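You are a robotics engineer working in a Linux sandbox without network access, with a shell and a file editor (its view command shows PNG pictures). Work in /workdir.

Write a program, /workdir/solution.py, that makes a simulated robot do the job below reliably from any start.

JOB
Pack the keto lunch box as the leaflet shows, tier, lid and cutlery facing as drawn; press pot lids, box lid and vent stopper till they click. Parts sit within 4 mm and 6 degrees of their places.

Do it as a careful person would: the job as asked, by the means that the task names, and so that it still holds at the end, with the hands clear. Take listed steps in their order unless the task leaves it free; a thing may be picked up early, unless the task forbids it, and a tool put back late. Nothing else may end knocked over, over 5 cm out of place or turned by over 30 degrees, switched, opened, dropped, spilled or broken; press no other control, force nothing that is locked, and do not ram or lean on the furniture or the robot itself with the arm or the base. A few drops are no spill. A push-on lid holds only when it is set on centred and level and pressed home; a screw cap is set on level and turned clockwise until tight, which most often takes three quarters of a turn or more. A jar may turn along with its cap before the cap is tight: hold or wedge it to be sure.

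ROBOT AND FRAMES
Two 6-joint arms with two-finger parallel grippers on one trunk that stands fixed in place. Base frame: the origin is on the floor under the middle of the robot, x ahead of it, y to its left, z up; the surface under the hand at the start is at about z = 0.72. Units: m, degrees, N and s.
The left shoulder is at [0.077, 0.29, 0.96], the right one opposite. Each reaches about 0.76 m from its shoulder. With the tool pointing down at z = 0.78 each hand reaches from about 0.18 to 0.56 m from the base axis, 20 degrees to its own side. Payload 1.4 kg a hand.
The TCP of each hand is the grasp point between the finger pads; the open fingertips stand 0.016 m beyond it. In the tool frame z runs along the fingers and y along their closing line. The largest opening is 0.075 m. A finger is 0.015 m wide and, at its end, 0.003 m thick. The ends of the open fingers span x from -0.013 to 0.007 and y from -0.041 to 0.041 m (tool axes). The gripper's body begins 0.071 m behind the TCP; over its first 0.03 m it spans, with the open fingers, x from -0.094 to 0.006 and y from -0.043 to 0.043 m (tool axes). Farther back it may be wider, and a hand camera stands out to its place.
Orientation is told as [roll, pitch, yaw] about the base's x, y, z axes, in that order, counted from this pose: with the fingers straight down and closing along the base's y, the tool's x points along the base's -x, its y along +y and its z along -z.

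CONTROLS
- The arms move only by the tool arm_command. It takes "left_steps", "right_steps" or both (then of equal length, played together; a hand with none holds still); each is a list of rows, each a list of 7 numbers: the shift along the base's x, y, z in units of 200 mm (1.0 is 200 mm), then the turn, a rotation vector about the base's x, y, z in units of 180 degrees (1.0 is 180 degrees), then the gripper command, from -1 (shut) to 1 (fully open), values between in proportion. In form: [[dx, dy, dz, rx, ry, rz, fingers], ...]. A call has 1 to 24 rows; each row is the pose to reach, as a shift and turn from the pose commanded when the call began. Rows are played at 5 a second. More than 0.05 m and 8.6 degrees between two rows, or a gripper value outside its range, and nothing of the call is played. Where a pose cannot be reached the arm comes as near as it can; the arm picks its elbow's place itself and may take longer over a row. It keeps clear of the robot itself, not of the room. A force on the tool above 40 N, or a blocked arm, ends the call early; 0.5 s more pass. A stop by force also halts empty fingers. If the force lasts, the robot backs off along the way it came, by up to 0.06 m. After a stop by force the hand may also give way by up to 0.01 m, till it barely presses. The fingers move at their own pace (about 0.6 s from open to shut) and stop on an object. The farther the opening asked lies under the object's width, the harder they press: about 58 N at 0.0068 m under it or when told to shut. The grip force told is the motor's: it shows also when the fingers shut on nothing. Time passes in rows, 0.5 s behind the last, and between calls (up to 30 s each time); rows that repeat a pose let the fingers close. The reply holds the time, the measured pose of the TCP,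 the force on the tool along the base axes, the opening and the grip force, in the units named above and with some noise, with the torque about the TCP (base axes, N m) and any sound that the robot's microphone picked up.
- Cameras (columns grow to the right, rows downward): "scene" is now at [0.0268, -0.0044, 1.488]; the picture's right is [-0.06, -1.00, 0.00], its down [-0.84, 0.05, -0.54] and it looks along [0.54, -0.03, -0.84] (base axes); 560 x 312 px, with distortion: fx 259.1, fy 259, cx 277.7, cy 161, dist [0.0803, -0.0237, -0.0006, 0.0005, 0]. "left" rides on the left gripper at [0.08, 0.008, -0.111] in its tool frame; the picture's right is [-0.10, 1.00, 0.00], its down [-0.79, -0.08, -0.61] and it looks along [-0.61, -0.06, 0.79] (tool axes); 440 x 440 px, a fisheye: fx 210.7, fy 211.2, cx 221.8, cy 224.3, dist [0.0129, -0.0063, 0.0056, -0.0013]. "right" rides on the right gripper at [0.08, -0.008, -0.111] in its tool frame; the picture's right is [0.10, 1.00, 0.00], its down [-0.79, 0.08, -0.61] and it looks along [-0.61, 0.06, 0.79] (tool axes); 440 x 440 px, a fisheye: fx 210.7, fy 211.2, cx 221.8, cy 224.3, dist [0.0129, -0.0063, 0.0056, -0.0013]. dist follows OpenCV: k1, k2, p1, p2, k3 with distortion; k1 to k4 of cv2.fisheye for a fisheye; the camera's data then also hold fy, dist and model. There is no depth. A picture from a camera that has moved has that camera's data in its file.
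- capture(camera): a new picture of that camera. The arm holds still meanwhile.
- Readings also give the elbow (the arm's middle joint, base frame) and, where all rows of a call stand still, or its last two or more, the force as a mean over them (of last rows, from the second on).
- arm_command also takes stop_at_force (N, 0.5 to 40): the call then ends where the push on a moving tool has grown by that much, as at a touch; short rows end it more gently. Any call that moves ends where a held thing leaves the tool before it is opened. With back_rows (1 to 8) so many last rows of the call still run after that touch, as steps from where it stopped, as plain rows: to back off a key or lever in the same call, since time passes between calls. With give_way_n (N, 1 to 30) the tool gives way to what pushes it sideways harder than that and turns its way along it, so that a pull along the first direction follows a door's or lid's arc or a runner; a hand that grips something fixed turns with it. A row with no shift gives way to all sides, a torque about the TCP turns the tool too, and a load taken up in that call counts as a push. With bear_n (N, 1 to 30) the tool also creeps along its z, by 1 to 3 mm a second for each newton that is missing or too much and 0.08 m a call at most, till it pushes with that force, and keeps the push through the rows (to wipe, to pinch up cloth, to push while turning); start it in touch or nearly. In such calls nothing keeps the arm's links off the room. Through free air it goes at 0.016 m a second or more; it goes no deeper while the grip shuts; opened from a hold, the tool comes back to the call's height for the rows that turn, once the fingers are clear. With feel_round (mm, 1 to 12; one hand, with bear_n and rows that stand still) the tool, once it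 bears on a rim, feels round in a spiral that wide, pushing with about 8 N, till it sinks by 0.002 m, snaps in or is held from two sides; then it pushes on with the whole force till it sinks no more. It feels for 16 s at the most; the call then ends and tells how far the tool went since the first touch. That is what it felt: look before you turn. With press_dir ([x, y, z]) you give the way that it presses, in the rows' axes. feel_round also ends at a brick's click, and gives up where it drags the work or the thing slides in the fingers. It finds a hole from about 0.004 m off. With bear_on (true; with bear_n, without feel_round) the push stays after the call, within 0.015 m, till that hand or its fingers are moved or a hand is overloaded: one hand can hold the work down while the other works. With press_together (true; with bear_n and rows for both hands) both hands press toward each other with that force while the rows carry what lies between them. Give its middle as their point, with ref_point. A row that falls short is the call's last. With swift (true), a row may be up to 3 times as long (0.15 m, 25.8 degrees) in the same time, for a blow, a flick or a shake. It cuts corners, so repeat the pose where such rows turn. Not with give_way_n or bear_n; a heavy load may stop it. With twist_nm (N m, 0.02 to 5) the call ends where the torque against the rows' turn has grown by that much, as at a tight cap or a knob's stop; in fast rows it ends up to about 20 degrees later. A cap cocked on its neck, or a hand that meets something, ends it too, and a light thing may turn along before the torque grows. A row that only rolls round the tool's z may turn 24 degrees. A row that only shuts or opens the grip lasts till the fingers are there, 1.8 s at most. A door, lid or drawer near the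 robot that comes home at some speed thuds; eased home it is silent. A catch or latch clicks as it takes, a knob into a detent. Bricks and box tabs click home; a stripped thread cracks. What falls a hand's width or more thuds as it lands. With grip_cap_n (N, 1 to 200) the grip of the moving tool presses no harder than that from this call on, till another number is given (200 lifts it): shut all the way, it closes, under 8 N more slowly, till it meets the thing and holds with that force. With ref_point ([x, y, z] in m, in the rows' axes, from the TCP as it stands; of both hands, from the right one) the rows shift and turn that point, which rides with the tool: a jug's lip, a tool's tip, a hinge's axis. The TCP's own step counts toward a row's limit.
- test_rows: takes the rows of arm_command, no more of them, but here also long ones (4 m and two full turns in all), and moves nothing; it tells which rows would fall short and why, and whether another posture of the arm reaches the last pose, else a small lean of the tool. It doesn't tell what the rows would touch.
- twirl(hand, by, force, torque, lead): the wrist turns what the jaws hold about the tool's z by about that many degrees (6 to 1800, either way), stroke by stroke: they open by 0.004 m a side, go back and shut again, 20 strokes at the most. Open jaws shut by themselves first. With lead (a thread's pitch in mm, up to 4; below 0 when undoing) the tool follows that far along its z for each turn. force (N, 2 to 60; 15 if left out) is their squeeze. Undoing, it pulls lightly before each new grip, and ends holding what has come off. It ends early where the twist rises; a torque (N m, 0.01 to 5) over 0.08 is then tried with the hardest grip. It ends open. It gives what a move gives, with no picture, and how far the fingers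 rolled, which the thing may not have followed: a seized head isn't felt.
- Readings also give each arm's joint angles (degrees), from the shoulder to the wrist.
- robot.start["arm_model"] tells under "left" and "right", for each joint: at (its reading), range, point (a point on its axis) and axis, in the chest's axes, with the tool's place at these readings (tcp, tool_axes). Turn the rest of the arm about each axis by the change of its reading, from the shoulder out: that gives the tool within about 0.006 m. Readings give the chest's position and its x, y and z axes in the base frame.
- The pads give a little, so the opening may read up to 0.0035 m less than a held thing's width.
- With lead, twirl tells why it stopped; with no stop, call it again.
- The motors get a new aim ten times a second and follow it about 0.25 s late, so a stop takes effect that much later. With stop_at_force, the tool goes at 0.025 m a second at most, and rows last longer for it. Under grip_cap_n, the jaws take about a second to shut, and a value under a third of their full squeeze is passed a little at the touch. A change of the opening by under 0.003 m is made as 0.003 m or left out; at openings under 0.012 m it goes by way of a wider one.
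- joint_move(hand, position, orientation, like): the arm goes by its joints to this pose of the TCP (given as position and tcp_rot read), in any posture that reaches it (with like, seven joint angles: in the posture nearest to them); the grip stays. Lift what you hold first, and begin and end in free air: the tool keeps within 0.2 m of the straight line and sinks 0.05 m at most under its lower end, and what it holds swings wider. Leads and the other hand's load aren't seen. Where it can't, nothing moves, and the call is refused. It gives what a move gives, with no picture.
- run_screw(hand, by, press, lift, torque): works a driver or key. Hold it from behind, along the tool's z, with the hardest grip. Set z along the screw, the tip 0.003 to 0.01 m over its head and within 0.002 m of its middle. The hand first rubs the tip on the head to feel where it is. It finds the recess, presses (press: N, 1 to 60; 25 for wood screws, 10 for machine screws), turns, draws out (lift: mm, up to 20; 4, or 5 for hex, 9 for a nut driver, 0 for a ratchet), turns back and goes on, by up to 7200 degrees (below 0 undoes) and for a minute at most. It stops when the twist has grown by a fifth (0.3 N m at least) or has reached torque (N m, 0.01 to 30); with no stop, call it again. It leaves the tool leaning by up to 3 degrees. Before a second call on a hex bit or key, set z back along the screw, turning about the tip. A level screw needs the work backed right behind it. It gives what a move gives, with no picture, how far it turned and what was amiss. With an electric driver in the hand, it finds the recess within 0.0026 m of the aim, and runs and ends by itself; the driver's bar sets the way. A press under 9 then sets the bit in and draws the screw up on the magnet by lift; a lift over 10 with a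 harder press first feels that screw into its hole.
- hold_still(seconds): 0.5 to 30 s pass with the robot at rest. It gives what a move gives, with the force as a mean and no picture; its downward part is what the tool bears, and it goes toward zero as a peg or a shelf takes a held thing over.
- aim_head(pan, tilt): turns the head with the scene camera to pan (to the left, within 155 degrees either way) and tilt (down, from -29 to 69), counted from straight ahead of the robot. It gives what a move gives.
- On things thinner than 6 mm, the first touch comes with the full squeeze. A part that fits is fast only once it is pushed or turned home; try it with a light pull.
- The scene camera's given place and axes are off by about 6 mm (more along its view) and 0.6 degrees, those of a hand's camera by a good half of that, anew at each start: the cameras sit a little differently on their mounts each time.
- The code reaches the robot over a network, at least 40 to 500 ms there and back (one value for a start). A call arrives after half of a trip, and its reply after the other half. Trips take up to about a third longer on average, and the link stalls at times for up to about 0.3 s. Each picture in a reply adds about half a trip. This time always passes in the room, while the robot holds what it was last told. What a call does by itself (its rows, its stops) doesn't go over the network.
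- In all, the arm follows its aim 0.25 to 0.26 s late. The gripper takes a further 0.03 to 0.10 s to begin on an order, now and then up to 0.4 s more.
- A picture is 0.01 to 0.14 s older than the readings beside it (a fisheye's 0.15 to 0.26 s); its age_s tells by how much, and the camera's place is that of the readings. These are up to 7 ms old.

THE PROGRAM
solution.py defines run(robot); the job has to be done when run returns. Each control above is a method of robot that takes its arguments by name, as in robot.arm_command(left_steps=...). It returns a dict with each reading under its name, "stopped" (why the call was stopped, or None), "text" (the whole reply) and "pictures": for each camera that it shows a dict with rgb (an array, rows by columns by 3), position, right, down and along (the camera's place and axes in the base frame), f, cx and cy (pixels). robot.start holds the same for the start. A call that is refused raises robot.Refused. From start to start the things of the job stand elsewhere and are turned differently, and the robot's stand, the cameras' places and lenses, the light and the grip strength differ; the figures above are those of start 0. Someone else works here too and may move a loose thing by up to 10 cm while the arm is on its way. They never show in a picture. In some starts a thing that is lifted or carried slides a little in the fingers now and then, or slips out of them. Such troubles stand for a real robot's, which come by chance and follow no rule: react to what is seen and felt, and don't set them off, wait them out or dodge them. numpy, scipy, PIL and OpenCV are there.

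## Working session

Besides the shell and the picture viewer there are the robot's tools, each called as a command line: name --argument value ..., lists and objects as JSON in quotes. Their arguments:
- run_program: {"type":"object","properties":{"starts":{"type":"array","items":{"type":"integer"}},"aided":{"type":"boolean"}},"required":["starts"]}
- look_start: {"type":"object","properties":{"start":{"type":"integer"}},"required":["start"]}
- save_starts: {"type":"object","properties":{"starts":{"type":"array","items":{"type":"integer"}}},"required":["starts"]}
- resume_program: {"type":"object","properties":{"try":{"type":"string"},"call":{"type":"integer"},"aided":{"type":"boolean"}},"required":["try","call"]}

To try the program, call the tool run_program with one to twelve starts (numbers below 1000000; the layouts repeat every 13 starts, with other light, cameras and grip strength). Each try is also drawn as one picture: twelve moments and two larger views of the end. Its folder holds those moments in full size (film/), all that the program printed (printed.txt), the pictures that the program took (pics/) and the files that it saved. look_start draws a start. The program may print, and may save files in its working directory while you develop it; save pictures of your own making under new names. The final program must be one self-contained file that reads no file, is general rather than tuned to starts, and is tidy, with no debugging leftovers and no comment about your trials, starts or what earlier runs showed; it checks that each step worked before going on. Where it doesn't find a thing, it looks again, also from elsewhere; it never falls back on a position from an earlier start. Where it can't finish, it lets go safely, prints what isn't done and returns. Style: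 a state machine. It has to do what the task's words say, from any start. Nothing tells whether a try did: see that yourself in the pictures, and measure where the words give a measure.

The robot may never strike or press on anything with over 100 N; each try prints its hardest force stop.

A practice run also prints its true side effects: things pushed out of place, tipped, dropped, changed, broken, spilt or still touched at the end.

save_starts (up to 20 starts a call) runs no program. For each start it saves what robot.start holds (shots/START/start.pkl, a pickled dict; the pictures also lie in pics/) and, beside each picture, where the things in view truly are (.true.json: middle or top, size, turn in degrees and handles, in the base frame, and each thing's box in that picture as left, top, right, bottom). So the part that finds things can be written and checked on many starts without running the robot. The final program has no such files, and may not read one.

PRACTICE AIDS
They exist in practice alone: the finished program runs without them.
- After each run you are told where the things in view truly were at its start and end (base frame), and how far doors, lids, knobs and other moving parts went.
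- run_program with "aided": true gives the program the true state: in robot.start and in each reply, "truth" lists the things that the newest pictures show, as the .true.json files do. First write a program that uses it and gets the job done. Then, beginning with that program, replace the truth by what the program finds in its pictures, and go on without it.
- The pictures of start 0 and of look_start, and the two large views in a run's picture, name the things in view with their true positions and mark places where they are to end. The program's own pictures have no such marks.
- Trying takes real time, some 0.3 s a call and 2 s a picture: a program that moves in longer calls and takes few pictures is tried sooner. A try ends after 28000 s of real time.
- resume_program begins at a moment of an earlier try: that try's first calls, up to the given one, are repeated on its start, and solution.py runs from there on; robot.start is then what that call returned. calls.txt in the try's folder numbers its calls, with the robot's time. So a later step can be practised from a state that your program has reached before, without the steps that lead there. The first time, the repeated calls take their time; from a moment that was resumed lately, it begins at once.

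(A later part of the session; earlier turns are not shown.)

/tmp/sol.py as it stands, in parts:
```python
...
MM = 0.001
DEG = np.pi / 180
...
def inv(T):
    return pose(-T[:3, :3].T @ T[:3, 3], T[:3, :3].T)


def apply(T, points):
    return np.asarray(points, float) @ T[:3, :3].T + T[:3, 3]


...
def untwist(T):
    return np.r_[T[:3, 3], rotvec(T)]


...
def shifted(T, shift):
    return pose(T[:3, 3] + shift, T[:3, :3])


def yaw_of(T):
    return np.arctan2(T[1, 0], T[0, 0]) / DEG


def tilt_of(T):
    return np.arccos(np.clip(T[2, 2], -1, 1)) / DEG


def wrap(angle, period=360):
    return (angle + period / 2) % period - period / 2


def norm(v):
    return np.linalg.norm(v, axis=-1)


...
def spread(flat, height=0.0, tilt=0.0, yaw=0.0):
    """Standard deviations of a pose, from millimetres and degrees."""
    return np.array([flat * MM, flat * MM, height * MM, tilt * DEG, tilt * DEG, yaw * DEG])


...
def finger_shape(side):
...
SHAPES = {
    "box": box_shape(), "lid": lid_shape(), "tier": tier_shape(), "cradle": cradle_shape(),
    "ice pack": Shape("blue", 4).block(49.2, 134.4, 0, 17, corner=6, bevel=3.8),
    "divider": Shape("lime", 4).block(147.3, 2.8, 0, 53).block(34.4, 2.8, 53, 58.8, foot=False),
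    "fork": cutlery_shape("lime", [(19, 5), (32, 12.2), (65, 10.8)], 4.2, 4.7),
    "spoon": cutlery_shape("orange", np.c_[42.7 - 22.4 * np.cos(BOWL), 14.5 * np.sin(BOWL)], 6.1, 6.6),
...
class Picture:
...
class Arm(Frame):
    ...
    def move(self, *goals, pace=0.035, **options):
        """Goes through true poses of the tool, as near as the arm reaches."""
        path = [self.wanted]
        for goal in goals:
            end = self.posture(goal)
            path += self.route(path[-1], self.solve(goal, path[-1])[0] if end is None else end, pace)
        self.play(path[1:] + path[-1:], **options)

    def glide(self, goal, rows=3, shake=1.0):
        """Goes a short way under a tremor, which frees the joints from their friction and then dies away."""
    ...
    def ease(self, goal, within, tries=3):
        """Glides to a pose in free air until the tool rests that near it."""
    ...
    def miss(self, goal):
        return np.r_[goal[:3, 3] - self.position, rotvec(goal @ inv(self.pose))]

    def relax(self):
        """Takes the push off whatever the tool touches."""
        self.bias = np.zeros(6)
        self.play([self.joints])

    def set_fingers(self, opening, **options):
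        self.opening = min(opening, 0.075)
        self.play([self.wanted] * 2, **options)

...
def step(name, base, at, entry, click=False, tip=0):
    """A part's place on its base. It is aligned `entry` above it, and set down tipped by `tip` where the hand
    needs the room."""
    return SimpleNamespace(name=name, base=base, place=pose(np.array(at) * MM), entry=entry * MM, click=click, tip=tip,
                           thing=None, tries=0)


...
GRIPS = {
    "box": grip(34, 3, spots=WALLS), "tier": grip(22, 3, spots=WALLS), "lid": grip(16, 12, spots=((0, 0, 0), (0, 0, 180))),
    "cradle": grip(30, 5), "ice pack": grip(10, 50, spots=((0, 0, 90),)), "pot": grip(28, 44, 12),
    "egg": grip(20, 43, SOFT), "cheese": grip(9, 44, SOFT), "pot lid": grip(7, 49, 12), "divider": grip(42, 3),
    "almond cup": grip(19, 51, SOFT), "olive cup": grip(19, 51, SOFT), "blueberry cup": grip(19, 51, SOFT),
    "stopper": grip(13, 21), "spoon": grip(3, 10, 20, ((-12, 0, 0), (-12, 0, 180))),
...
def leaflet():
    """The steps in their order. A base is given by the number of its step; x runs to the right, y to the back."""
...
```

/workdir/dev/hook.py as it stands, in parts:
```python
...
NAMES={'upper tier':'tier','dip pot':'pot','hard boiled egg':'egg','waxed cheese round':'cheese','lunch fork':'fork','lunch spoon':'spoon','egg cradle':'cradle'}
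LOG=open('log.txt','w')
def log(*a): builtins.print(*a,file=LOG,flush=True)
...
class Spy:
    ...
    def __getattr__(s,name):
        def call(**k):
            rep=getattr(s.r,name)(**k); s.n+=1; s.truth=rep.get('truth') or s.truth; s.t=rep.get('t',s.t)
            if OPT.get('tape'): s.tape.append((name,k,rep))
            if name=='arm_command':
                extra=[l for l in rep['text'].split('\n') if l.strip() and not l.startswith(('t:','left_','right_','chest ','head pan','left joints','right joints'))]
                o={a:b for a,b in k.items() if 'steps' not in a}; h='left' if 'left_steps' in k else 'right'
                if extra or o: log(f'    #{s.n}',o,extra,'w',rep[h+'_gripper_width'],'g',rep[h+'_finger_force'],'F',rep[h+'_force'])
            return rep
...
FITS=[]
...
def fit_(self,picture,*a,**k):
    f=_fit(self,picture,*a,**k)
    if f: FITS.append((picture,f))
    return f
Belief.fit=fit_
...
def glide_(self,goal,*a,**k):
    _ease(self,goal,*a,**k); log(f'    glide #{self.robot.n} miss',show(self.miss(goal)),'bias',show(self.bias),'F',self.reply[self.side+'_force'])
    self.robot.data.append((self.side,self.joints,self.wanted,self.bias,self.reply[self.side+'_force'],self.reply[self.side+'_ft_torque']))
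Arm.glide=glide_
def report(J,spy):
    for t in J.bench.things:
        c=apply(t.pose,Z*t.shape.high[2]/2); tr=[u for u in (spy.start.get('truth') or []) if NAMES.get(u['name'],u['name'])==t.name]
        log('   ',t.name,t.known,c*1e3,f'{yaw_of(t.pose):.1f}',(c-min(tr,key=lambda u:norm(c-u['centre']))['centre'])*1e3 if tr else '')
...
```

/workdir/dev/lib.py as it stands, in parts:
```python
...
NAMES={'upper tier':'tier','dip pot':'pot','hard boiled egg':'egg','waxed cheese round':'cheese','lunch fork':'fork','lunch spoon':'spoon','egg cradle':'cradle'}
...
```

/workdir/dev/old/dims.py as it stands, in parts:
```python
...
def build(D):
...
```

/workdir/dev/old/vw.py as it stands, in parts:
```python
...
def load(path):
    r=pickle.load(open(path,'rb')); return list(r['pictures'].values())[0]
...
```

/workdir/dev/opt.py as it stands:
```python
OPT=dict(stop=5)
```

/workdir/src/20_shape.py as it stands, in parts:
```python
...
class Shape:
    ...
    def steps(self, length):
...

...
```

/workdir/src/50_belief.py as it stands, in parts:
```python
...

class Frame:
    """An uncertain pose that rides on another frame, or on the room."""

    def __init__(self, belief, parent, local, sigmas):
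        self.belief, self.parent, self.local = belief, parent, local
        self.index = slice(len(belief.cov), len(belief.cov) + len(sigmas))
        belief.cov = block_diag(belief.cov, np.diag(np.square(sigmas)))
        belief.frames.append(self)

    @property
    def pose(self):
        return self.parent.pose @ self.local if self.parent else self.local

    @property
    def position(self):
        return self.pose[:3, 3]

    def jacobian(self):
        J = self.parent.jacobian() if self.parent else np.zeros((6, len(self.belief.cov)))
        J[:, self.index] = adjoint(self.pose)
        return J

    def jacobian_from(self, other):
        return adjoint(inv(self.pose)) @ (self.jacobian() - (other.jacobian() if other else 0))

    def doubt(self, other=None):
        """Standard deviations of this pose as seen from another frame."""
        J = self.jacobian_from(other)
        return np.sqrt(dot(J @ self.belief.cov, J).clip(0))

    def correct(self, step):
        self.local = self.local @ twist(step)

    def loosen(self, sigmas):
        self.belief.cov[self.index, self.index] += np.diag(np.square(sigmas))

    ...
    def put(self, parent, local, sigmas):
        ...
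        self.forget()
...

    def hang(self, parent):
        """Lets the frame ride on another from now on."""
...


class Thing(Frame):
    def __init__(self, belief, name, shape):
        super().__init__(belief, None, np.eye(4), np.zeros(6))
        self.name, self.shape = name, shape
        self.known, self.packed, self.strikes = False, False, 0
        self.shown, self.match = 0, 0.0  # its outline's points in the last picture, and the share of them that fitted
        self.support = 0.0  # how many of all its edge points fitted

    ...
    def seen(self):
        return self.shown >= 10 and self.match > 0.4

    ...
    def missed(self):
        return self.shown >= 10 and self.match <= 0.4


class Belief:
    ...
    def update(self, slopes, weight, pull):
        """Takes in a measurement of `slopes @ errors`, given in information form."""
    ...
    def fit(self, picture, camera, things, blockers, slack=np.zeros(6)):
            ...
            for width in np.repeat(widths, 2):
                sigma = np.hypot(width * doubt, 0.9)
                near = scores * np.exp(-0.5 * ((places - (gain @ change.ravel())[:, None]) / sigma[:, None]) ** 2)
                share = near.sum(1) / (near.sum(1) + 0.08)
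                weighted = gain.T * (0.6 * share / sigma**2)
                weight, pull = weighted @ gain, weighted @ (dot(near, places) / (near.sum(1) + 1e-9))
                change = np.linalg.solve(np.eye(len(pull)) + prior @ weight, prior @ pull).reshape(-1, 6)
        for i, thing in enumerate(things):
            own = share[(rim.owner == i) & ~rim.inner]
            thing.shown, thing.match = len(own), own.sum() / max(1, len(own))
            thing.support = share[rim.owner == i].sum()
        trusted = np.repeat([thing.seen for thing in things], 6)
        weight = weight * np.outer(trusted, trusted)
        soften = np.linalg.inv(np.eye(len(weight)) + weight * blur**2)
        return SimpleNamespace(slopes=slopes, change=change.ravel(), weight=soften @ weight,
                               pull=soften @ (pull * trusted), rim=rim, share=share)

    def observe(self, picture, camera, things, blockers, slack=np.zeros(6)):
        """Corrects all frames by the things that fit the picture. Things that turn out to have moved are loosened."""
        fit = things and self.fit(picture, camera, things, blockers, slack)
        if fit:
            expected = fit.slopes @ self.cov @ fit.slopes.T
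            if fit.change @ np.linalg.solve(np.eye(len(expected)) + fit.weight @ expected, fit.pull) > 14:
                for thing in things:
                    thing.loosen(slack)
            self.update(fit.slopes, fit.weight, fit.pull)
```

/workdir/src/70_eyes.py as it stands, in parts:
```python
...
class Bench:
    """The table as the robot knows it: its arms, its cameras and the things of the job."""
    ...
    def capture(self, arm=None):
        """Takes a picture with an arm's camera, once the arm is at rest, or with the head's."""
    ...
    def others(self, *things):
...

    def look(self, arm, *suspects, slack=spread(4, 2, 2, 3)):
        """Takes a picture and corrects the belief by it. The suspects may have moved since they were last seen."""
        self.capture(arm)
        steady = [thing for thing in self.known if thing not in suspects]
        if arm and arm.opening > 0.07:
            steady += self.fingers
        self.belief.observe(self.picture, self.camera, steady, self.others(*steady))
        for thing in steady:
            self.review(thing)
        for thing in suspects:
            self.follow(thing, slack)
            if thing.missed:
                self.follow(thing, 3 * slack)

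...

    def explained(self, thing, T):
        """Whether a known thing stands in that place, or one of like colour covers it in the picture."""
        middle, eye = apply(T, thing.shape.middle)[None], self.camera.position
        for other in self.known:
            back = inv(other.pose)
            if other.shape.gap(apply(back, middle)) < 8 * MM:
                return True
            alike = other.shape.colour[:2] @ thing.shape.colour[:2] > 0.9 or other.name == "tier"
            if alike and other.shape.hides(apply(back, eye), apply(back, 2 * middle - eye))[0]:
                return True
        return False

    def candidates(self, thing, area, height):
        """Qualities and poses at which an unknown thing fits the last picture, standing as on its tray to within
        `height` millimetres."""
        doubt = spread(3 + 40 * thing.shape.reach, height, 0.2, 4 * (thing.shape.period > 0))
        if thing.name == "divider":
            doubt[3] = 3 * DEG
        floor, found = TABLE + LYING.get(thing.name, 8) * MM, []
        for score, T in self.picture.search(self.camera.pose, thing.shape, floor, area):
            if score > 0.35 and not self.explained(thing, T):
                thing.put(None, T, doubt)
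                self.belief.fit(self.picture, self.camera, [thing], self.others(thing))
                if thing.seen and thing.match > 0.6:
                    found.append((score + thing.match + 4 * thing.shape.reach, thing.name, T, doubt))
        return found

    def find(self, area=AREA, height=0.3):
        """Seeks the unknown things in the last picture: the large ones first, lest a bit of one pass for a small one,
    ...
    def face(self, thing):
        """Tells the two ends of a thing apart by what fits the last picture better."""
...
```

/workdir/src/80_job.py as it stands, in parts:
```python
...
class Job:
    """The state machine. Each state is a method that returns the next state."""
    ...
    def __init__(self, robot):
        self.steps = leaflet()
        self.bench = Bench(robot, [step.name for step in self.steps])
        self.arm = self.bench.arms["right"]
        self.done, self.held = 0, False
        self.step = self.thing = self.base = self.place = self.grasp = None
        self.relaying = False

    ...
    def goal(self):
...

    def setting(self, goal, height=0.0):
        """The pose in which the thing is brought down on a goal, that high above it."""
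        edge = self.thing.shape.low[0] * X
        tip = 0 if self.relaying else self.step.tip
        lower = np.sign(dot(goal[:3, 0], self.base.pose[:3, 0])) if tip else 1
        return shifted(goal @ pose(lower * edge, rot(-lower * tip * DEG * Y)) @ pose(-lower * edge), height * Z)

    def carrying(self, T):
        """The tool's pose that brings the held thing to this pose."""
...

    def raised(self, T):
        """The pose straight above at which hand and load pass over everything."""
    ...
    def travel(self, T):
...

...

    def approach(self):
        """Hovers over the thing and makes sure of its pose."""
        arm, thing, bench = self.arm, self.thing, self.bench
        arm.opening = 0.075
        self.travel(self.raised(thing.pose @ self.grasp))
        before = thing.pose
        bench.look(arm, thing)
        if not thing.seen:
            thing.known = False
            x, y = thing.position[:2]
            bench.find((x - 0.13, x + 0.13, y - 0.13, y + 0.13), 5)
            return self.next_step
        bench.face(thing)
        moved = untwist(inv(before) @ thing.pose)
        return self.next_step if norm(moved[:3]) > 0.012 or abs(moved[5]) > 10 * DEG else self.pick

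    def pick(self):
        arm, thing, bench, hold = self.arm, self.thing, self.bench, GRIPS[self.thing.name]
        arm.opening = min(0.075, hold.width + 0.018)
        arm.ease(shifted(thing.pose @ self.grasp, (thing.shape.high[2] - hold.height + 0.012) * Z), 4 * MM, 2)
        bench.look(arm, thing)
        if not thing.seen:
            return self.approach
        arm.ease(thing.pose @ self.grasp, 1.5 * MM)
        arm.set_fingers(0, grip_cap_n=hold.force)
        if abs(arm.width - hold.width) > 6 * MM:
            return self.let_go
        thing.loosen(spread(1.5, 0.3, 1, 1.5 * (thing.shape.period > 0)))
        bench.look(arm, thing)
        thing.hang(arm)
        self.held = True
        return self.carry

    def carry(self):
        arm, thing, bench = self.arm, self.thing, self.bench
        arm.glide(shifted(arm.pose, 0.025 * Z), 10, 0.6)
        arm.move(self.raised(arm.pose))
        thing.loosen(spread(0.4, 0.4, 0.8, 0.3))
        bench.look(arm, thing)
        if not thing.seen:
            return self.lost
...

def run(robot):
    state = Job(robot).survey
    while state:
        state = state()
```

```bash
cd /workdir; tail -n +29 runs/013_start1/log.txt | cut -c1-230; cat > dev/ov.py <<'E'
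import sys,glob,cv2,numpy as np
d=glob.glob(f'/workdir/runs/{sys.argv[1]}*')[0]; a=sys.argv[2:]; fs=sorted(glob.glob(d+'/o*.jpg')); num=lambda f:int(f[-8:-4])
sel=[f for f in fs if int(a[0].split('-')[0])<=num(f)<=int(a[0].split('-')[1])] if '-' in a[0] else [f for f in fs if str(num(f)) in a]
ims=[cv2.imread(f) for f in sel]; ims=[cv2.resize(i,(660,500)) if i.shape[1]!=660 else i for i in ims]
n=3 if len(ims)>4 or len(ims)==3 else 2
if len(ims)>6: n=4; ims=[cv2.resize(i,(495,375),interpolation=cv2.INTER_AREA) for i in ims]
ims+=[ims[0]*0]*(-len(ims)%n); cv2.imwrite('/workdir/v/a.png',np.vstack([np.hstack(ims[i:i+n]) for i in range(0,len(ims),n)]))
E
python3 dev/ov.py 013 16-90
```

```text
plan 0 box #15 t=53 real=74
  grasp right lean 28 yaw -0 -> 0 [ 602.6 -172.7  763.6] [ 307.1 -491.3  763.8]
approach 0 box #15 t=53 real=76
  look #17 cam[-0.3  2.7 -1. ] | box 165 0.82 d[ 0.3 -0.   0.1][-0.  -0.1 -0. ]
pick 0 box #17 t=58 real=80
    glide #18 miss [0.8 0.2 1.3][-0.  -0.2 -0.1] bias [0. 0. 0.][0. 0. 0.] F [-2.5, -0.8, -1.7]
  look #19 cam[-0.2 -0.5 -0.4] | box 147 0.85 d[ 0. -0.  0.][-0. -0.  0.]
    glide #20 miss [-0.3 -0.5  0.2][-0.   0.2  0.1] bias [0.4 0.1 0.7][-0.  -0.1 -0.1] F [0.5, -0.4, -0.9]
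    #21 {'grip_cap_n': 200} [] w 0.0027 g 56.1 F [-0.1, 0.4, -0.4]
  look #22 cam[-0.4 -0.6 -0.7] | box 87 0.87 d[ 0.3 -0.3 -0. ][ 0.2 -0.3  0.2]
carry 0 box #22 t=71 real=94
    glide #23 miss [ 6.5  3.6 17.5][ 0.9 -1.9  0.3] bias [ 0.2 -0.1  0.8][-0. -0.  0.] F [4.4, 1.2, -3.7]
  look #25 cam[ 0.3 -1.1 -0.2] | box 87 0.86 d[-0.   0.7 -0.8][0.4 0.3 0.1] | off[-301.1  258.8   86.9][-8.3 -3.8 -0.2]
  look #28 cam[-1.3 -0.5 -1.6] | box 108 0.88 d[ 0.2  1.5 -4.4][ 0.8 -0.4 -0.3] | off[  7.7  -2.5 121. ][-1.1 -2.1 -0.4]
align 0 box #28 t=87 real=120
    glide #29 miss [3.4 3.5 4.3][ 1.1 -1.3 -0.3] bias [ 0.2 -0.1  0.8][-0. -0.  0.] F [0.5, -1.5, -2.4]
    glide #30 miss [0.4 0.5 0.2][ 0.3 -0.2 -0. ] bias [3.3 3.  4.7][ 1.  -1.2 -0.3] F [-2.0, 1.2, -2.9]
    glide #31 miss [ 0.6 -0.3 -2.1][ 0.4  0.  -0.2] bias [3.5 3.2 4.8][ 1.1 -1.3 -0.3] F [-2.5, 0.9, -2.8]
  look #32 cam[-1.1 -1.2 -0.2] | box 107 0.85 d[ 0.  -0.1 -0.1][ 0. -0.  0.] | off[ 1.4 -1.9 15.5][ 0.  -0.6  0.1]
lower 0 box #32 t=104 real=150
    glide #33 miss [-0.1  2.2 -4.9][0.4 0.  0.5] bias [3.8 3.1 3.7][ 1.3 -1.3 -0.4] F [-1.4, 1.4, 2.1]
  look #34 cam[-0.3  0.6 -0. ] | box 106 0.85 d[ 0. -0.  0.][ 0. -0.  0.] | off[2.  1.  1.2][ 0.1 -0.3 -0.5]
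release 0 box #34 t=110 real=162
    glide #37 miss [ 2.  -0.2  2.6][-0.3 -0.5  0.3] bias [0. 0. 0.][0. 0. 0.] F [0.1, 0.3, -1.6]
check 0 box #38 t=120 real=175
  look #39 cam[ 0.   0.9 -0.1] | box 165 0.82 d[-1.2  0.1  0.3][-0.3  0.5 -0.3] | off[1.2 0.7 1.2][-0.3 -0.  -0.7]
next_step 1 box #39 t=120 real=176
plan 1 cradle #39 t=120 real=176
  grasp right lean 0 yaw -0 -> -91 [ 476.3 -282.5  768. ] [ 310.9 -373.2  763.7]
approach 1 cradle #39 t=120 real=177
  look #41 cam[ 0.9 -0.4  0.6] | cradle 155 0.90 d[ 0.2 -0.  -0. ][0.  0.  0.1] | err[ 0.5 -2.5 -0.8] tilt 0.0/0
pick 1 cradle #41 t=126 real=185
    glide #42 miss [ 1.  -0.4 -0.6][-0.  -0.1 -0. ] bias [0. 0. 0.][0. 0. 0.] F [0.8, 1.2, -0.6]
  look #43 cam[ 0.3 -0.3 -0.1] | cradle 146 0.82 d[ 1.6 -0.2  0. ][0.  2.3 0. ] | err[ 3.  -2.6 -0.8] tilt 2.3/0
    glide #44 miss [1.6 0.5 1.6][ 0.  -0.3  0.2] bias [ 0.5 -0.2 -0.3][-0. -0. -0.] F [-4.0, 0.2, -0.5]
    glide #45 miss [-0.5 -0.2 -0. ][-0.1  0.1 -0.3] bias [1.3 0.1 0.5][ 0.  -0.2  0.1] F [0.6, -0.4, 0.0]
    #46 {'grip_cap_n': 200} [] w 0.0051 g 56.2 F [-1.0, 0.7, 0.2]
  look #47 cam[0.6 0.2 0. ] | cradle 129 0.80 d[-0.1 -0.   0.1][-0.1  0.9 -0. ] | err[ 3.3 -2.6 -0.7] tilt 3.2/0
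carry 1 cradle #47 t=145 real=209
    glide #48 miss [ 1.9 -0.1  4.6][ 0.  -0.6 -0.1] bias [ 1.1 -0.   0.5][-0.  -0.2 -0. ] F [-0.8, 0.7, -1.6]
  look #50 cam[0.7 0.3 0. ] | cradle 129 0.92 d[-2.2  0.1  0.8][ 0.6 -3.1  0.5] | err[ 0.2 -1.8  0.5] tilt 1.6/1 | off[-88.7 156.6 100.7][ 1.8  0.1 91.3]
  look #52 cam[ 0.2  0.6 -0.2] | box 87 0.91 d[ 0.2  2.7 -0.1][ 2.   0.5 -0.1] | cradle 130 0.89 d[-0.   0.2  0. ][-0.2 -0.2 -0. ] | err[-1.1 -0.7  0. ] tilt 3.0/3 | off[ -3.5  -2.5 100.6][-2.3  0.   0.9]
align 1 cradle #52 t=159 real=231
    glide #53 miss [-1.1  0.   0.6][ 0.2  0.1 -0.2] bias [ 1.1 -0.   0.5][-0.  -0.2 -0. ] F [2.6, -1.3, -0.5]
    glide #54 miss [ 0.2  0.  -1. ][ 0.2  0.1 -0. ] bias [ 0.5 -0.   0.8][ 0.1 -0.1 -0.1] F [0.8, -0.4, -1.3]
  look #55 cam[ 0.   0.1 -0. ] | box 54 0.83 d[-0.   0.1  0.1][-0.1 -0.   0.1] | cradle 129 0.75 d[ 2.4  0.2 -1. ][-0.2  3.  -0.1] | err[-0.8 -5.3 -0.6] tilt 2.7/1 | off[ 2.3 -0.2  7.8][-0.   3.1 -0.2]
    glide #56 miss [0.8 0.8 1. ][-0.2 -0.1  0.3] bias [ 0.6 -0.   0.3][ 0.2 -0.1 -0.1] F [0.9, -0.4, -1.4]
    glide #57 miss [ 0.8 -0.9  0. ][ 0.  -0.1 -0.2] bias [1.  0.4 0.8][ 0.1 -0.2 -0. ] F [0.2, -0.2, -0.8]
    glide #58 miss [-1.5 -0.6  0. ][0.  0.2 0. ] bias [ 1.4 -0.1  0.8][ 0.1 -0.2 -0.1] F [0.4, -0.5, -1.6]
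  look #59 cam[ 0.2  0.2 -0.3] | box 55 0.79 d[ 0.1  0.2 -0.1][-0.  0. -0.] | cradle 129 0.76 d[-0.  0.  0.][-0.   0.3 -0. ] | err[-0.9 -6.  -0.7] tilt 0.6/3 | off[-1.1  1.6  7.8][0.2 0.4 0. ]
    glide #60 miss [1.2 0.3 0. ][-0.1 -0.2  0.1] bias [ 0.6 -0.4  0.8][ 0.1 -0.2 -0.1] F [1.3, 0.0, -0.6]
    glide #61 miss [-0.2  0.4 -0.5][-0.1  0.1 -0. ] bias [ 1.2 -0.3  0.8][ 0.  -0.3 -0.1] F [-1.2, -0.3, -1.0]
  look #62 cam[-0.   1.1 -0.3] | box 55 0.81 d[0.1 0.2 0.1][ 0. -0.  0.] | cradle 129 0.75 d[-0.  0.  0.][-0.   0.1  0. ] | err[-0.3 -6.2 -0.2] tilt 0.6/3 | off[-0.9 -0.   8.3][0.1 0.4 0.1]
lower 1 cradle #62 t=199 real=301
    glide #63 miss [-1.4  0.2 -4.7][-0.3  0.5 -0. ] bias [ 1.1 -0.1  0.6][-0.  -0.2 -0.1] F [0.1, 1.4, 3.4]
  look #64 cam[-0.3  1.  -0.3] | box 49 0.80 d[ 0.   0.1 -0. ][0. 0. 0.] | cradle 129 0.74 d[-0. -0.  0.][ 0.   0.1 -0. ] | err[-0.2 -6.1 -0.9] tilt 0.4/3 | off[-1.1  1.1  1.6][0.4 0.5 0.1]
release 1 cradle #64 t=206 real=312
    glide #67 miss [ 1.  -0.6  1.1][-0.  -0.2  0.1] bias [0. 0. 0.][0. 0. 0.] F [0.7, -0.3, -0.8]
check 1 cradle #68 t=215 real=322
  look #69 cam[ 0.5  0.7 -0.2] | box 115 0.89 d[-0.   0.1  0. ][ 0.1  0.1 -0. ] | cradle 146 0.84 d[-0.8 -0.1 -1.6][ 0.5  0.6 -0.3] | err[-0.3 -3.6 -0. ] tilt 0.6/0 | off[-1.8  1.2  0.5][ 0.9  0.9 -0. ]
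next_step 2 cradle #69 t=215 real=324
plan 2 ice pack #69 t=215 real=324
  grasp right lean 0 yaw -90 -> -1 [ 475.2 -447.4  747.9] [ 312.7 -451.1  744.7]
approach 2 ice pack #69 t=215 real=324
  look #71 cam[ 0.6  0.5 -0.1] | ice pack 91 0.90 d[-0.1 -2.5  0.1][ 2.8 -0.1  0.1] | err[ 0.1 -6.4 -0.5] tilt 2.8/0
pick 2 ice pack #71 t=220 real=329
    glide #72 miss [ 0.3 -0.1 -1.2][-0.   0.1 -0. ] bias [0. 0. 0.][0. 0. 0.] F [-2.0, 0.4, 0.9]
  look #73 cam[ 0.   0.3 -0.3] | ice pack 86 0.48 d[-7.   0.9  1. ][-0.9 -0.7  0.1] | err[  0.9 -60.4   0.5] tilt 2.0/0
    glide #74 miss [ 1.  -0.7  2.4][-0.1 -0.3  0.1] bias [ 0.2 -0.1 -0.6][-0.  0. -0.] F [-0.2, 0.2, 0.3]
    glide #75 miss [1.2 1.4 1.2][-0.  -0.2  0.3] bias [ 0.7 -0.4  0.6][-0.1 -0.1  0. ] F [4.7, -1.5, -1.4]
    glide #76 miss [ 1.1 -0.1 -0. ][-0.1 -0.2 -0.1] bias [1.3 0.3 1.2][-0.1 -0.2  0.2] F [-3.4, 2.2, 0.4]
    #77 {'grip_cap_n': 200} [] w 0.0491 g 56.0 F [-0.5, 0.0, 0.4]
  look #78 cam[-0.1  0.9 -0.4] | ice pack 69 0.52 d[-0.6 -0.4 -0.2][-0.3  0.2  0.1] | err[  0.3 -60.8   0.3] tilt 1.6/0
carry 2 ice pack #78 t=245 real=354
    glide #79 miss [ 2.3 -0.9  7.8][ 0.3 -0.8 -0.3] bias [1.8 0.2 1.2][-0.2 -0.3  0.1] F [2.5, -1.2, -1.9]
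  look #81 cam[ 0.5 -0.6  0.3] | ice pack 69 0.50 d[-0.2 -0.1 -0.2][-0.5  0.1 -0. ] | err[  1.  -60.4   1.1] tilt 1.5/2 | off[   5.5 -151.4   86.6][  1.4  -0.1 -88.8]
  look #83 cam[-0.1  0.4 -0.1] | box 116 0.73 d[0.1 0.1 0.1][-0. -0. -0.] | ice pack 69 0.52 d[-0.   0.1 -0.2][-1.2  0.4 -0. ] | err[56.8 -3.3  6.5] tilt 10.5/11 | off[ 2.9 -1.3 95.7][-1.4 10.2 -0.8]
align 2 ice pack #83 t=259 real=376
    glide #84 miss [-3.9 -2.2  1.1][-0.2  0.7 -0.1] bias [1.8 0.2 1.2][-0.2 -0.3  0.1] F [-0.4, -1.2, -1.0]
    glide #85 miss [0.1 0.6 0.6][-0.1  0.   0.2] bias [-1.7 -1.8  2.2][-0.3  0.4  0. ] F [0.7, -0.1, -0.7]
    glide #86 miss [ -1.2   6.7 -12.4][ 2.1 -0.6 -1.6] bias [-1.7 -1.5  2.5][-0.4  0.4  0.1] F [1.3, 0.6, 4.6]
    glide #87 miss [-5.3  1.9 -0.4][-0.1  1.4  0.4] bias [-2.7  4.6 -8.7][ 1.5 -0.1 -1.3] F [-1.0, -0.6, 5.2]
    glide #88 miss [-4.4 -1.7  0.5][-0.7  1.3  1.1] bias [-7.5  6.3 -9. ][ 1.4  1.1 -0.9] F [-0.3, -1.2, 6.3]
  look #89 cam[ 0.3 -0.6  0.6] | box 57 0.70 d[ 0.1  0.  -0.1][ 0.1 -0.1  0. ] | ice pack 61 0.30 d[-0. -0. -0.][-0. -0.  0.] | err[ 48.9 -10.8 -37.5] tilt 10.7/37 | off[ 1.8 -5.  13.8][-1.2 10.4 -1.4]
lost 2 ice pack #89 t=288 real=420
finish 2 ice pack #89 t=288 real=420
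```

View /workdir/v/a.png

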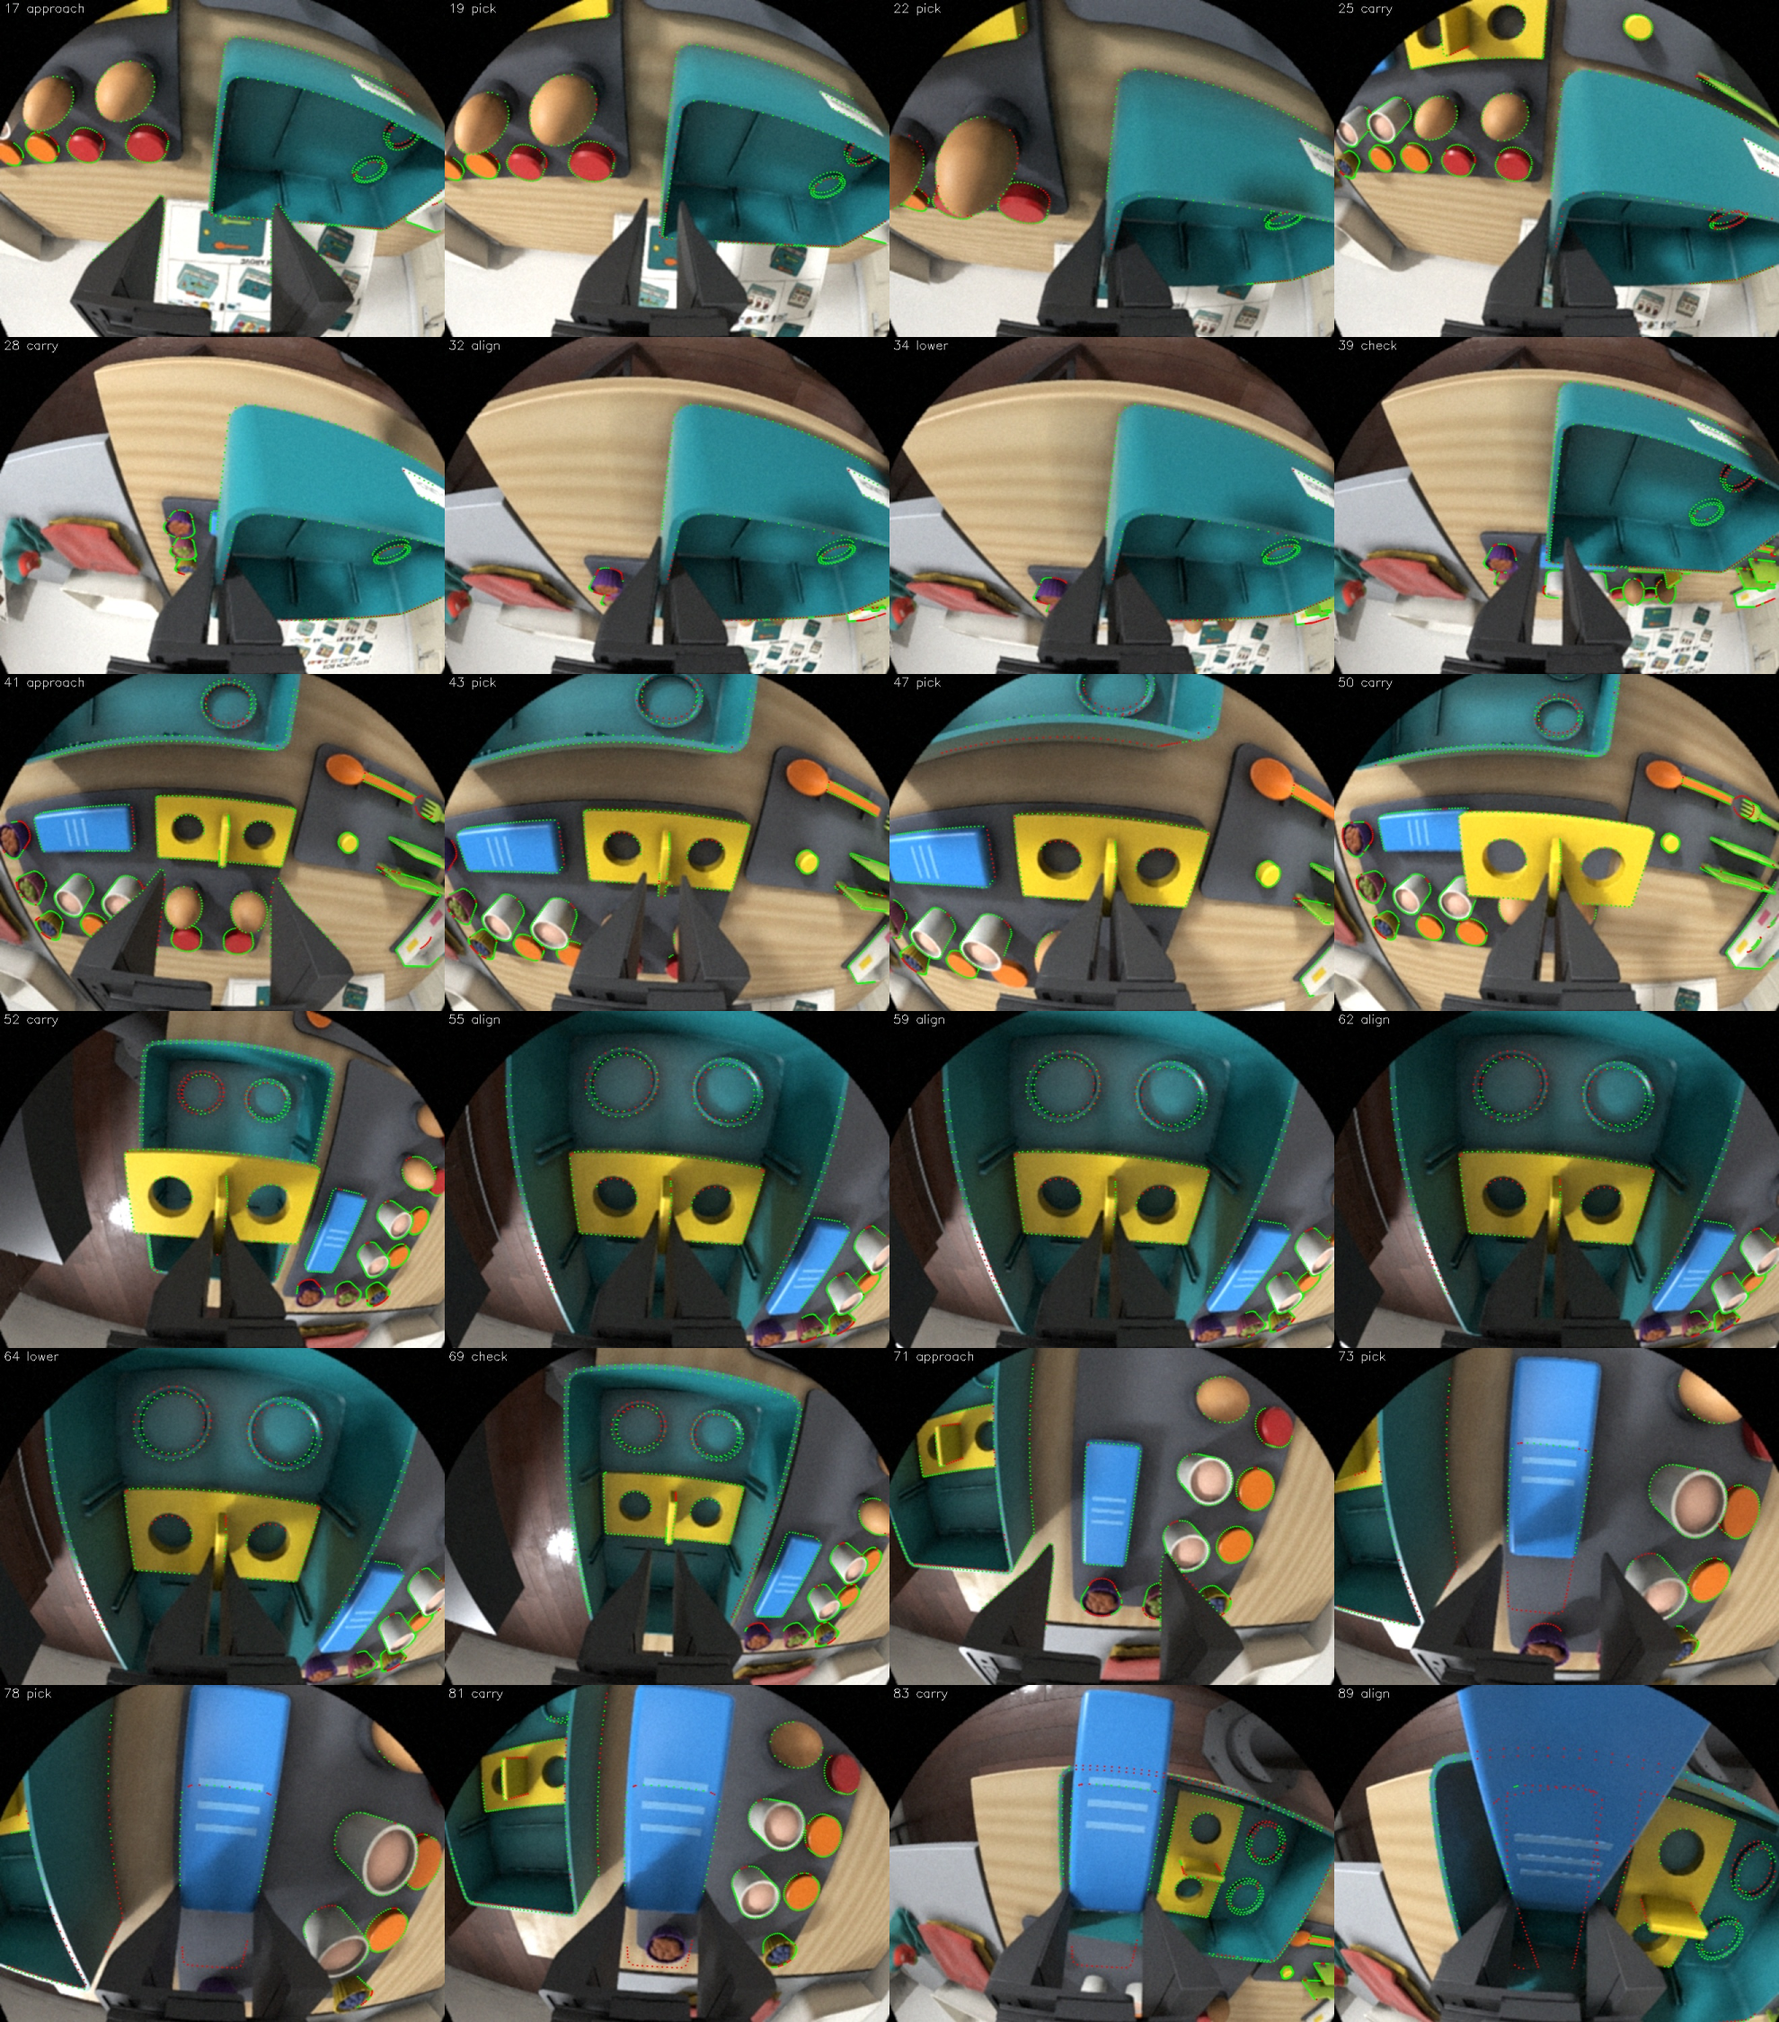

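```bash
cd /workdir; df -h . | tail -1; python3 - <<'E'
s=open('src/50_belief.py').read()
s=s.replace('''            own = share[(rim.owner == i) & ~rim.inner]
            thing.shown, thing.match = len(own), own.sum() / max(1, len(own))
            thing.support = share[rim.owner == i].sum()
''','''            own = (rim.owner == i) & ~rim.inner
            thing.shown, thing.support = own.sum(), share[rim.owner == i].sum()
            facing = (rim.normal[own] @ COMPASS) ** 4
            thing.match = ((share[own] @ facing + 2 * share[own].sum() / max(1, own.sum())) / (facing.sum(0) + 2)).min()
''')
s=s.replace('''# its outline's points in the last picture, and the share of them that fitted
''','''# its outline's points in the last picture, and the share that fitted on its worst sides
''')
s=s.replace('''class Frame:''','''COMPASS = np.array([np.cos(np.arange(8) * np.pi / 8), np.sin(np.arange(8) * np.pi / 8)])


class Frame:''')
a=s.index('    def observe(')
s=s[:a]+'''    def observe(self, picture, camera, things, blockers, slack=np.zeros(6)):
        """Corrects all frames by the things that fit the picture, which may have moved by `slack`."""
        fit = things and self.fit(picture, camera, things, blockers, slack)
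        if fit:
            for thing in things:
                thing.loosen(slack * thing.seen)
            self.update(fit.slopes, fit.weight, fit.pull)
'''
s=s.replace("self.match > 0.4","self.match > 0.35").replace("self.match <= 0.4","self.match <= 0.35")
open('src/50_belief.py','w').write(s)

s=open('src/70_eyes.py').read()
a=s.index('    def look(self'); b=s.index('    def explained(self')
s=s[:a]+'''    def look(self, arm, *suspects):
        """Takes a picture and corrects the belief by it. The suspects may have moved since they were last seen."""
        self.capture(arm)
        steady = [thing for thing in self.known if thing not in suspects]
        if arm and arm.opening > 0.07:
            steady += self.fingers
        self.belief.observe(self.picture, self.camera, steady, self.others(*steady))
        for thing in steady:
            self.review(thing)
        for thing in suspects:
            self.follow(thing)

    def review(self, thing):
        """Forgets a loose thing that twice hasn't been where it should."""
        if thing.seen:
            thing.strikes = 0
        elif thing.shown > 25 and thing.match < 0.15 and norm(thing.position - self.camera.position) < 0.4:
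            thing.strikes += 1
            thing.known &= thing.strikes < 2 or thing.parent is not None or thing.packed

    def follow(self, thing):
        """Takes a thing to have moved only where that fits the picture clearly better."""
        held = isinstance(thing.parent, Arm)
        free = spread(4, 4, 3, 3) if held else spread(4, 0.3, 0.2, 3)
        free = free * [1, 1, 1, 1, 1, thing.shape.period > 0] * np.repeat([1, min(1, 0.08 / thing.shape.reach)], 3)
        best, slack = -np.inf, 0
        for times in (0, 0.4, 1, 3):
            self.belief.fit(self.picture, self.camera, [thing], self.others(thing), times * free)
            if thing.support > 1.05 * best + 2 and (thing.seen or not times):
                best, slack = thing.support * thing.seen, times * free
        if held and not slack.any():
            self.belief.fit(self.picture, self.camera, [thing], self.others(thing))
        else:
            self.belief.observe(self.picture, self.camera, [thing], self.others(thing), slack)

'''+s[b:]
s=s.replace("thing.match > 0.6:","thing.match > 0.45:")
open('src/70_eyes.py','w').write(s)

s=open('src/80_job.py').read()
a=s.index('    def approach(self')
s=s[:a]+'''    def approach(self):
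        """Hovers over the thing and makes sure of its pose."""
        arm, thing, bench = self.arm, self.thing, self.bench
        arm.opening = 0.075
        self.travel(self.raised(thing.pose @ self.grasp))
        before = thing.pose
        bench.look(arm, thing)
        if thing.seen:
            bench.face(thing)
        else:
            thing.known = False
            x, y = thing.position[:2]
            bench.find((x - 0.13, x + 0.13, y - 0.13, y + 0.13), 3)
        moved = untwist(inv(before) @ thing.pose)
        if not thing.known or norm(moved[:3]) > 0.012 or abs(moved[5]) > 10 * DEG:
            return self.next_step
        return self.pick

    def pick(self):
        arm, thing, bench, hold = self.arm, self.thing, self.bench, GRIPS[self.thing.name]
        arm.opening = min(0.075, hold.width + 0.018)
        arm.ease(shifted(thing.pose @ self.grasp, (thing.shape.high[2] - hold.height + 0.012) * Z), 4 * MM, 2)
        bench.look(arm, thing)
        if not thing.seen:
            return self.next_step
        arm.ease(thing.pose @ self.grasp, 1.7 * MM)
        self.origin = thing.pose
        arm.set_fingers(0, grip_cap_n=hold.force)
        thing.loosen(spread(1, 0.2, 0.2, 1.5 * (thing.shape.period > 0)))
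        bench.look(arm, thing)
        if not (self.gripping and thing.seen):
            return self.withdraw
        thing.hang(arm)
        self.held = True
        arm.glide(shifted(arm.pose, 0.025 * Z), 10, 0.6)
        return self.carry

    def carry(self):
        arm, thing, bench = self.arm, self.thing, self.bench
        arm.move(self.raised(arm.pose))
        bench.look(arm, thing)
        if not (self.gripping and thing.seen):
            return self.lost
        hover = self.raised(self.carrying(self.setting(self.goal)))
        if thing.shape.reach > 0.1 and self.base:
            hover = hover @ pose(np.copysign(0.06, thing.local[1, 3]) * Y)
        self.travel(hover)
        self.watch()
        return self.align if self.gripping and thing.seen else self.lost

    def watch(self):
        self.bench.look(self.arm, *([self.root] if self.base else []), self.thing)

    def align(self):
        """Brings the thing just above its place."""
        arm, thing = self.arm, self.thing
        within = 1.1 * MM if self.base else 5 * MM
        arm.ease(self.raised(self.carrying(self.setting(self.goal, self.entry))), 3 * MM, 2)
        for _ in range(4):
            arm.ease(self.carrying(self.setting(self.goal, self.entry)), within)
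            self.watch()
            if not (self.gripping and thing.seen):
                return self.lost
            if norm(arm.miss(self.carrying(self.setting(self.goal, self.entry)))[:2]) < 1.2 * within:
                break
        return self.lower

    def lower(self):
        arm = self.arm
        for height in np.linspace(self.entry, -3 * MM, int(self.entry / 0.025) + 2)[1:]:
            arm.glide(self.carrying(self.setting(self.goal, height)), 12, 0.8)
        self.watch()
        return self.press if self.step.click and not self.relaying else self.release

    def press(self):
        for force in (10, 20, 30):
            clicked = self.arm.press(force)
            self.watch()
            if clicked:
                break
        return self.release

    def release(self):
        arm, thing = self.arm, self.thing
        arm.relax()
        thing.hang(self.base)
        self.held = False
        self.withdraw()
        return self.check

    def withdraw(self):
        arm = self.arm
        arm.set_fingers(max(arm.width + 0.008, 0.016))
        arm.glide(shifted(arm.pose, 0.03 * Z), 12, 0.6)
        arm.move(self.raised(arm.pose))
        return self.next_step

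    def check(self):
        thing = self.thing
        thing.put(thing.parent, self.settled(thing.local), spread(1.5, 1, 0.7, 1.5 * (thing.shape.period > 0)))
        self.watch()
        if self.relaying:
            return self.next_step
        self.done, thing.packed = self.done + 1, True
        return self.next_step

    def lost(self):
        return self.finish

    def recover(self):
        return self.finish

    def finish(self):
        self.travel(self.PARKS[self.arm.side])
        if self.done < len(self.steps):
            print("not done:", ", ".join(step.name for step in self.steps[self.done:]))

    def advance(self, state):
        try:
            return state()
        except (Stopped, self.bench.robot.Refused):
            return None if state == self.finish else self.recover


def run(robot):
    job = Job(robot)
    state = job.survey
    while state:
        state = job.advance(state)
'''
s=s.replace('''    def setting(self''','''    @property
    def root(self):
        """The box, on which the base rides."""
        return self.steps[0].thing

    @property
    def entry(self):
        return 0.015 if self.relaying else self.step.entry

    @property
    def gripping(self):
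        """Whether the fingers rest on something as wide as the thing."""
        return self.arm.width > 1.2 * MM and abs(self.arm.width - GRIPS[self.thing.name].width) < 7 * MM

    def settled(self, T):
        """The pose after a thing that was let go has come to rest level."""
        return pose([*apply(T, self.thing.shape.middle[2] / 2 * Z)[:2], self.place[2, 3]], yaw=yaw_of(T))

    def setting(self''')
s=s.replace("self.place = self.grasp = None","self.place = self.grasp = self.origin = None")
open('src/80_job.py','w').write(s)

s=open('dev/hook.py').read()
a=s.index('def run(robot)')
s=s[:a]+'''import io,zlib,base64,sys,types
class Pk(pickle.Pickler):
    def persistent_id(s,o):
        if isinstance(o,Spy): return ('spy',)
        if isinstance(o,Shape): return ('shape',next((n for n,v in SHAPES.items() if v is o),int(np.sign(o.middle[1]))))
        if isinstance(o,Picture): return ('pic',{**o.__dict__,'rgb':cv2.imencode('.png',(o.rgb*o.light).round().astype(np.uint8))[1].tobytes()})
def dumps(o): f=io.BytesIO(); Pk(f).dump(o); return zlib.compress(f.getvalue(),1)
def loads(b,spy=None):
    class Un(pickle.Unpickler):
        def find_class(s,m,n): return globals()[n] if m==Job.__module__ or m=='<run_path>' else super().find_class(m,n)
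        def persistent_load(s,p):
            if p[0]=='spy': return spy
            if p[0]=='shape': return SHAPES[p[1]] if p[1] in SHAPES else finger_shape(p[1])
            o=Picture.__new__(Picture); o.__dict__.update(p[1]); o.rgb=cv2.imdecode(np.frombuffer(o.rgb,np.uint8),1).astype(np.float32)/np.float32(o.light); return o
    return Un(io.BytesIO(zlib.decompress(b))).load()
_pi=Picture.__init__
def pi_(s,d,light=1.0): _pi(s,d,light); s.light=light
Picture.__init__=pi_
_cap=Bench.capture
def cap_(self,arm=None):
    _cap(self,arm)
    if OPT.get('dump'): open(f'l{self.robot.n:04d}.pkl','wb').write(dumps((self.robot.job,self.robot.state,self.robot.truth)))
Bench.capture=cap_
def run(robot):
    m=types.ModuleType(Job.__module__); m.__dict__.update(globals()); sys.modules[Job.__module__]=m
    spy=Spy(robot); t0=time.time()
    if 'resume' in OPT:
        J,name=loads(base64.b64decode(OPT['resume']),spy); spy.job=J; spy.n=OPT['call']; state=getattr(J,OPT.get('state',name))
        for a,b in zip(J.steps,leaflet()): a.place,a.entry,a.tip=b.place,b.entry,b.tip
        J.only=OPT.get('only',getattr(J,'only',None))
    else:
        J=spy.job=Job(spy); state=J.survey
        J.only=OPT.get('sets',{}).get(tuple(robot.start['left_position']))
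    try:
        while state:
            spy.state=state.__name__
            if spy.state=='next_step':
                while J.only and J.done<len(J.steps) and J.done not in J.only: J.done+=1
            if spy.state in('next_step','align','press','lower'):
                open(f's{spy.n:04d}.pkl','wb').write(dumps((J,spy.state)))
                if J.done>=OPT.get('stop',99): break
            log(f'{spy.state} {J.done} {J.thing.name if J.thing else ""} #{spy.n} t={spy.t:.0f} real={time.time()-t0:.0f}')
            state=J.advance(state)
            if spy.state=='survey': report(J,spy)
            if spy.state=='check' and spy.truth:
                for t in spy.truth:
                    if NAMES.get(t['name'],t['name'])==J.thing.name and norm(np.array(t['centre'])-J.thing.position)<.08: log('  truth',t['centre'],t['foot_top_z'],t['yaw'],t['tilt'])
            if spy.state=='plan' and J.grasp is not None:
                T=J.thing.pose@J.grasp; U=J.goal@J.grasp
                log('  grasp',J.arm.side,'lean %.0f'%(180-tilt_of(T)),'yaw %.0f -> %.0f'%(wrap(yaw_of(T)+180),wrap(yaw_of(U)+180)),T[:3,3]*1e3,U[:3,3]*1e3)
    except Exception as e:
        log(traceback.format_exc()); builtins.print('CRASH',repr(e))
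    builtins.print('done',J.done,'real %.0f'%(time.time()-t0))
'''
s=s.replace("""                if extra or o: log(f'    #{s.n}',o,extra,""","""                if extra or o: log(f'    #{s.n}',o,extra,""")
s=s.replace("""    self.robot.data.append((self.side,self.joints,self.wanted,self.bias,self.reply[self.side+'_force'],self.reply[self.side+'_ft_torque']))
""","")
s=s.replace("'left joints','right joints'","'left joints','right joints','truth'")
# overlay only the fits that were used
s=s.replace('''    if f: FITS.append((picture,f))
''','''    if f:
        key=tuple(id(t) for t in a[1]); FITS[:]=[x for x in FITS if x[0]!=key]; FITS.append((key,f))
''')
s=s.replace("LOG=open('log.txt','w')","LOG=None if globals().get('OFFLINE') else open('log.txt','w')")
open('dev/hook.py','w').write(s)
E
cat > dev/mk.py <<'E'
# mk.py [key=value ...]  sets={start:[steps]}  resume=run:call
import sys,pickle,base64,glob,os
O={}
for a in sys.argv[1:]:
    k,v=a.split('=',1)
    if k=='sets': O[k]={tuple(pickle.load(open(f'/workdir/shots/{s}/start.pkl','rb'))['left_position']):l for s,l in eval(v).items()}
    elif k=='resume':
        r,c=v.split(':'); O[k]=base64.b64encode(open(glob.glob(f'/workdir/runs/{r}*')[0]+f'/s{int(c):04d}.pkl','rb').read()).decode(); O['call']=int(c)
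    else: O[k]=eval(v)
open('/workdir/dev/opt.py','w').write('OPT='+repr(O)+'\n'); os.system('/workdir/dev/build.sh hook.py opt.py')
E
cat >> dev/lib.py <<'E'
OFFLINE=True; OPT={}
_h=open('/workdir/dev/hook.py').read(); exec(_h[_h.index('import io,zlib'):_h.index('_cap=Bench')])
class Spy: pass
def look_at(run,call): return loads(open(glob.glob(f'/workdir/runs/{run}*')[0]+f'/l{call:04d}.pkl','rb').read())
E
python3 dev/mk.py dump=1 'sets={0:[0,2,7,8],2:[0,3,4,9,10],3:[0,1,5,6,11],4:[0,11,12,13,14],5:[0,13,17,18,19,20]}'; cat dev/opt.py
```

```text
/dev/vda        252G  2.2G   80G   3% /
OPT={'dump': 1, 'sets': {(0.3069, 0.1281, 0.9519): [0, 2, 7, 8], (0.3235, 0.0915, 0.9524): [0, 3, 4, 9, 10], (0.32, 0.0931, 0.9533): [0, 1, 5, 6, 11], (0.3146, 0.1096, 0.9522): [0, 11, 12, 13, 14], (0.3228, 0.0937, 0.9517): [0, 13, 17, 18, 19, 20]}}
```

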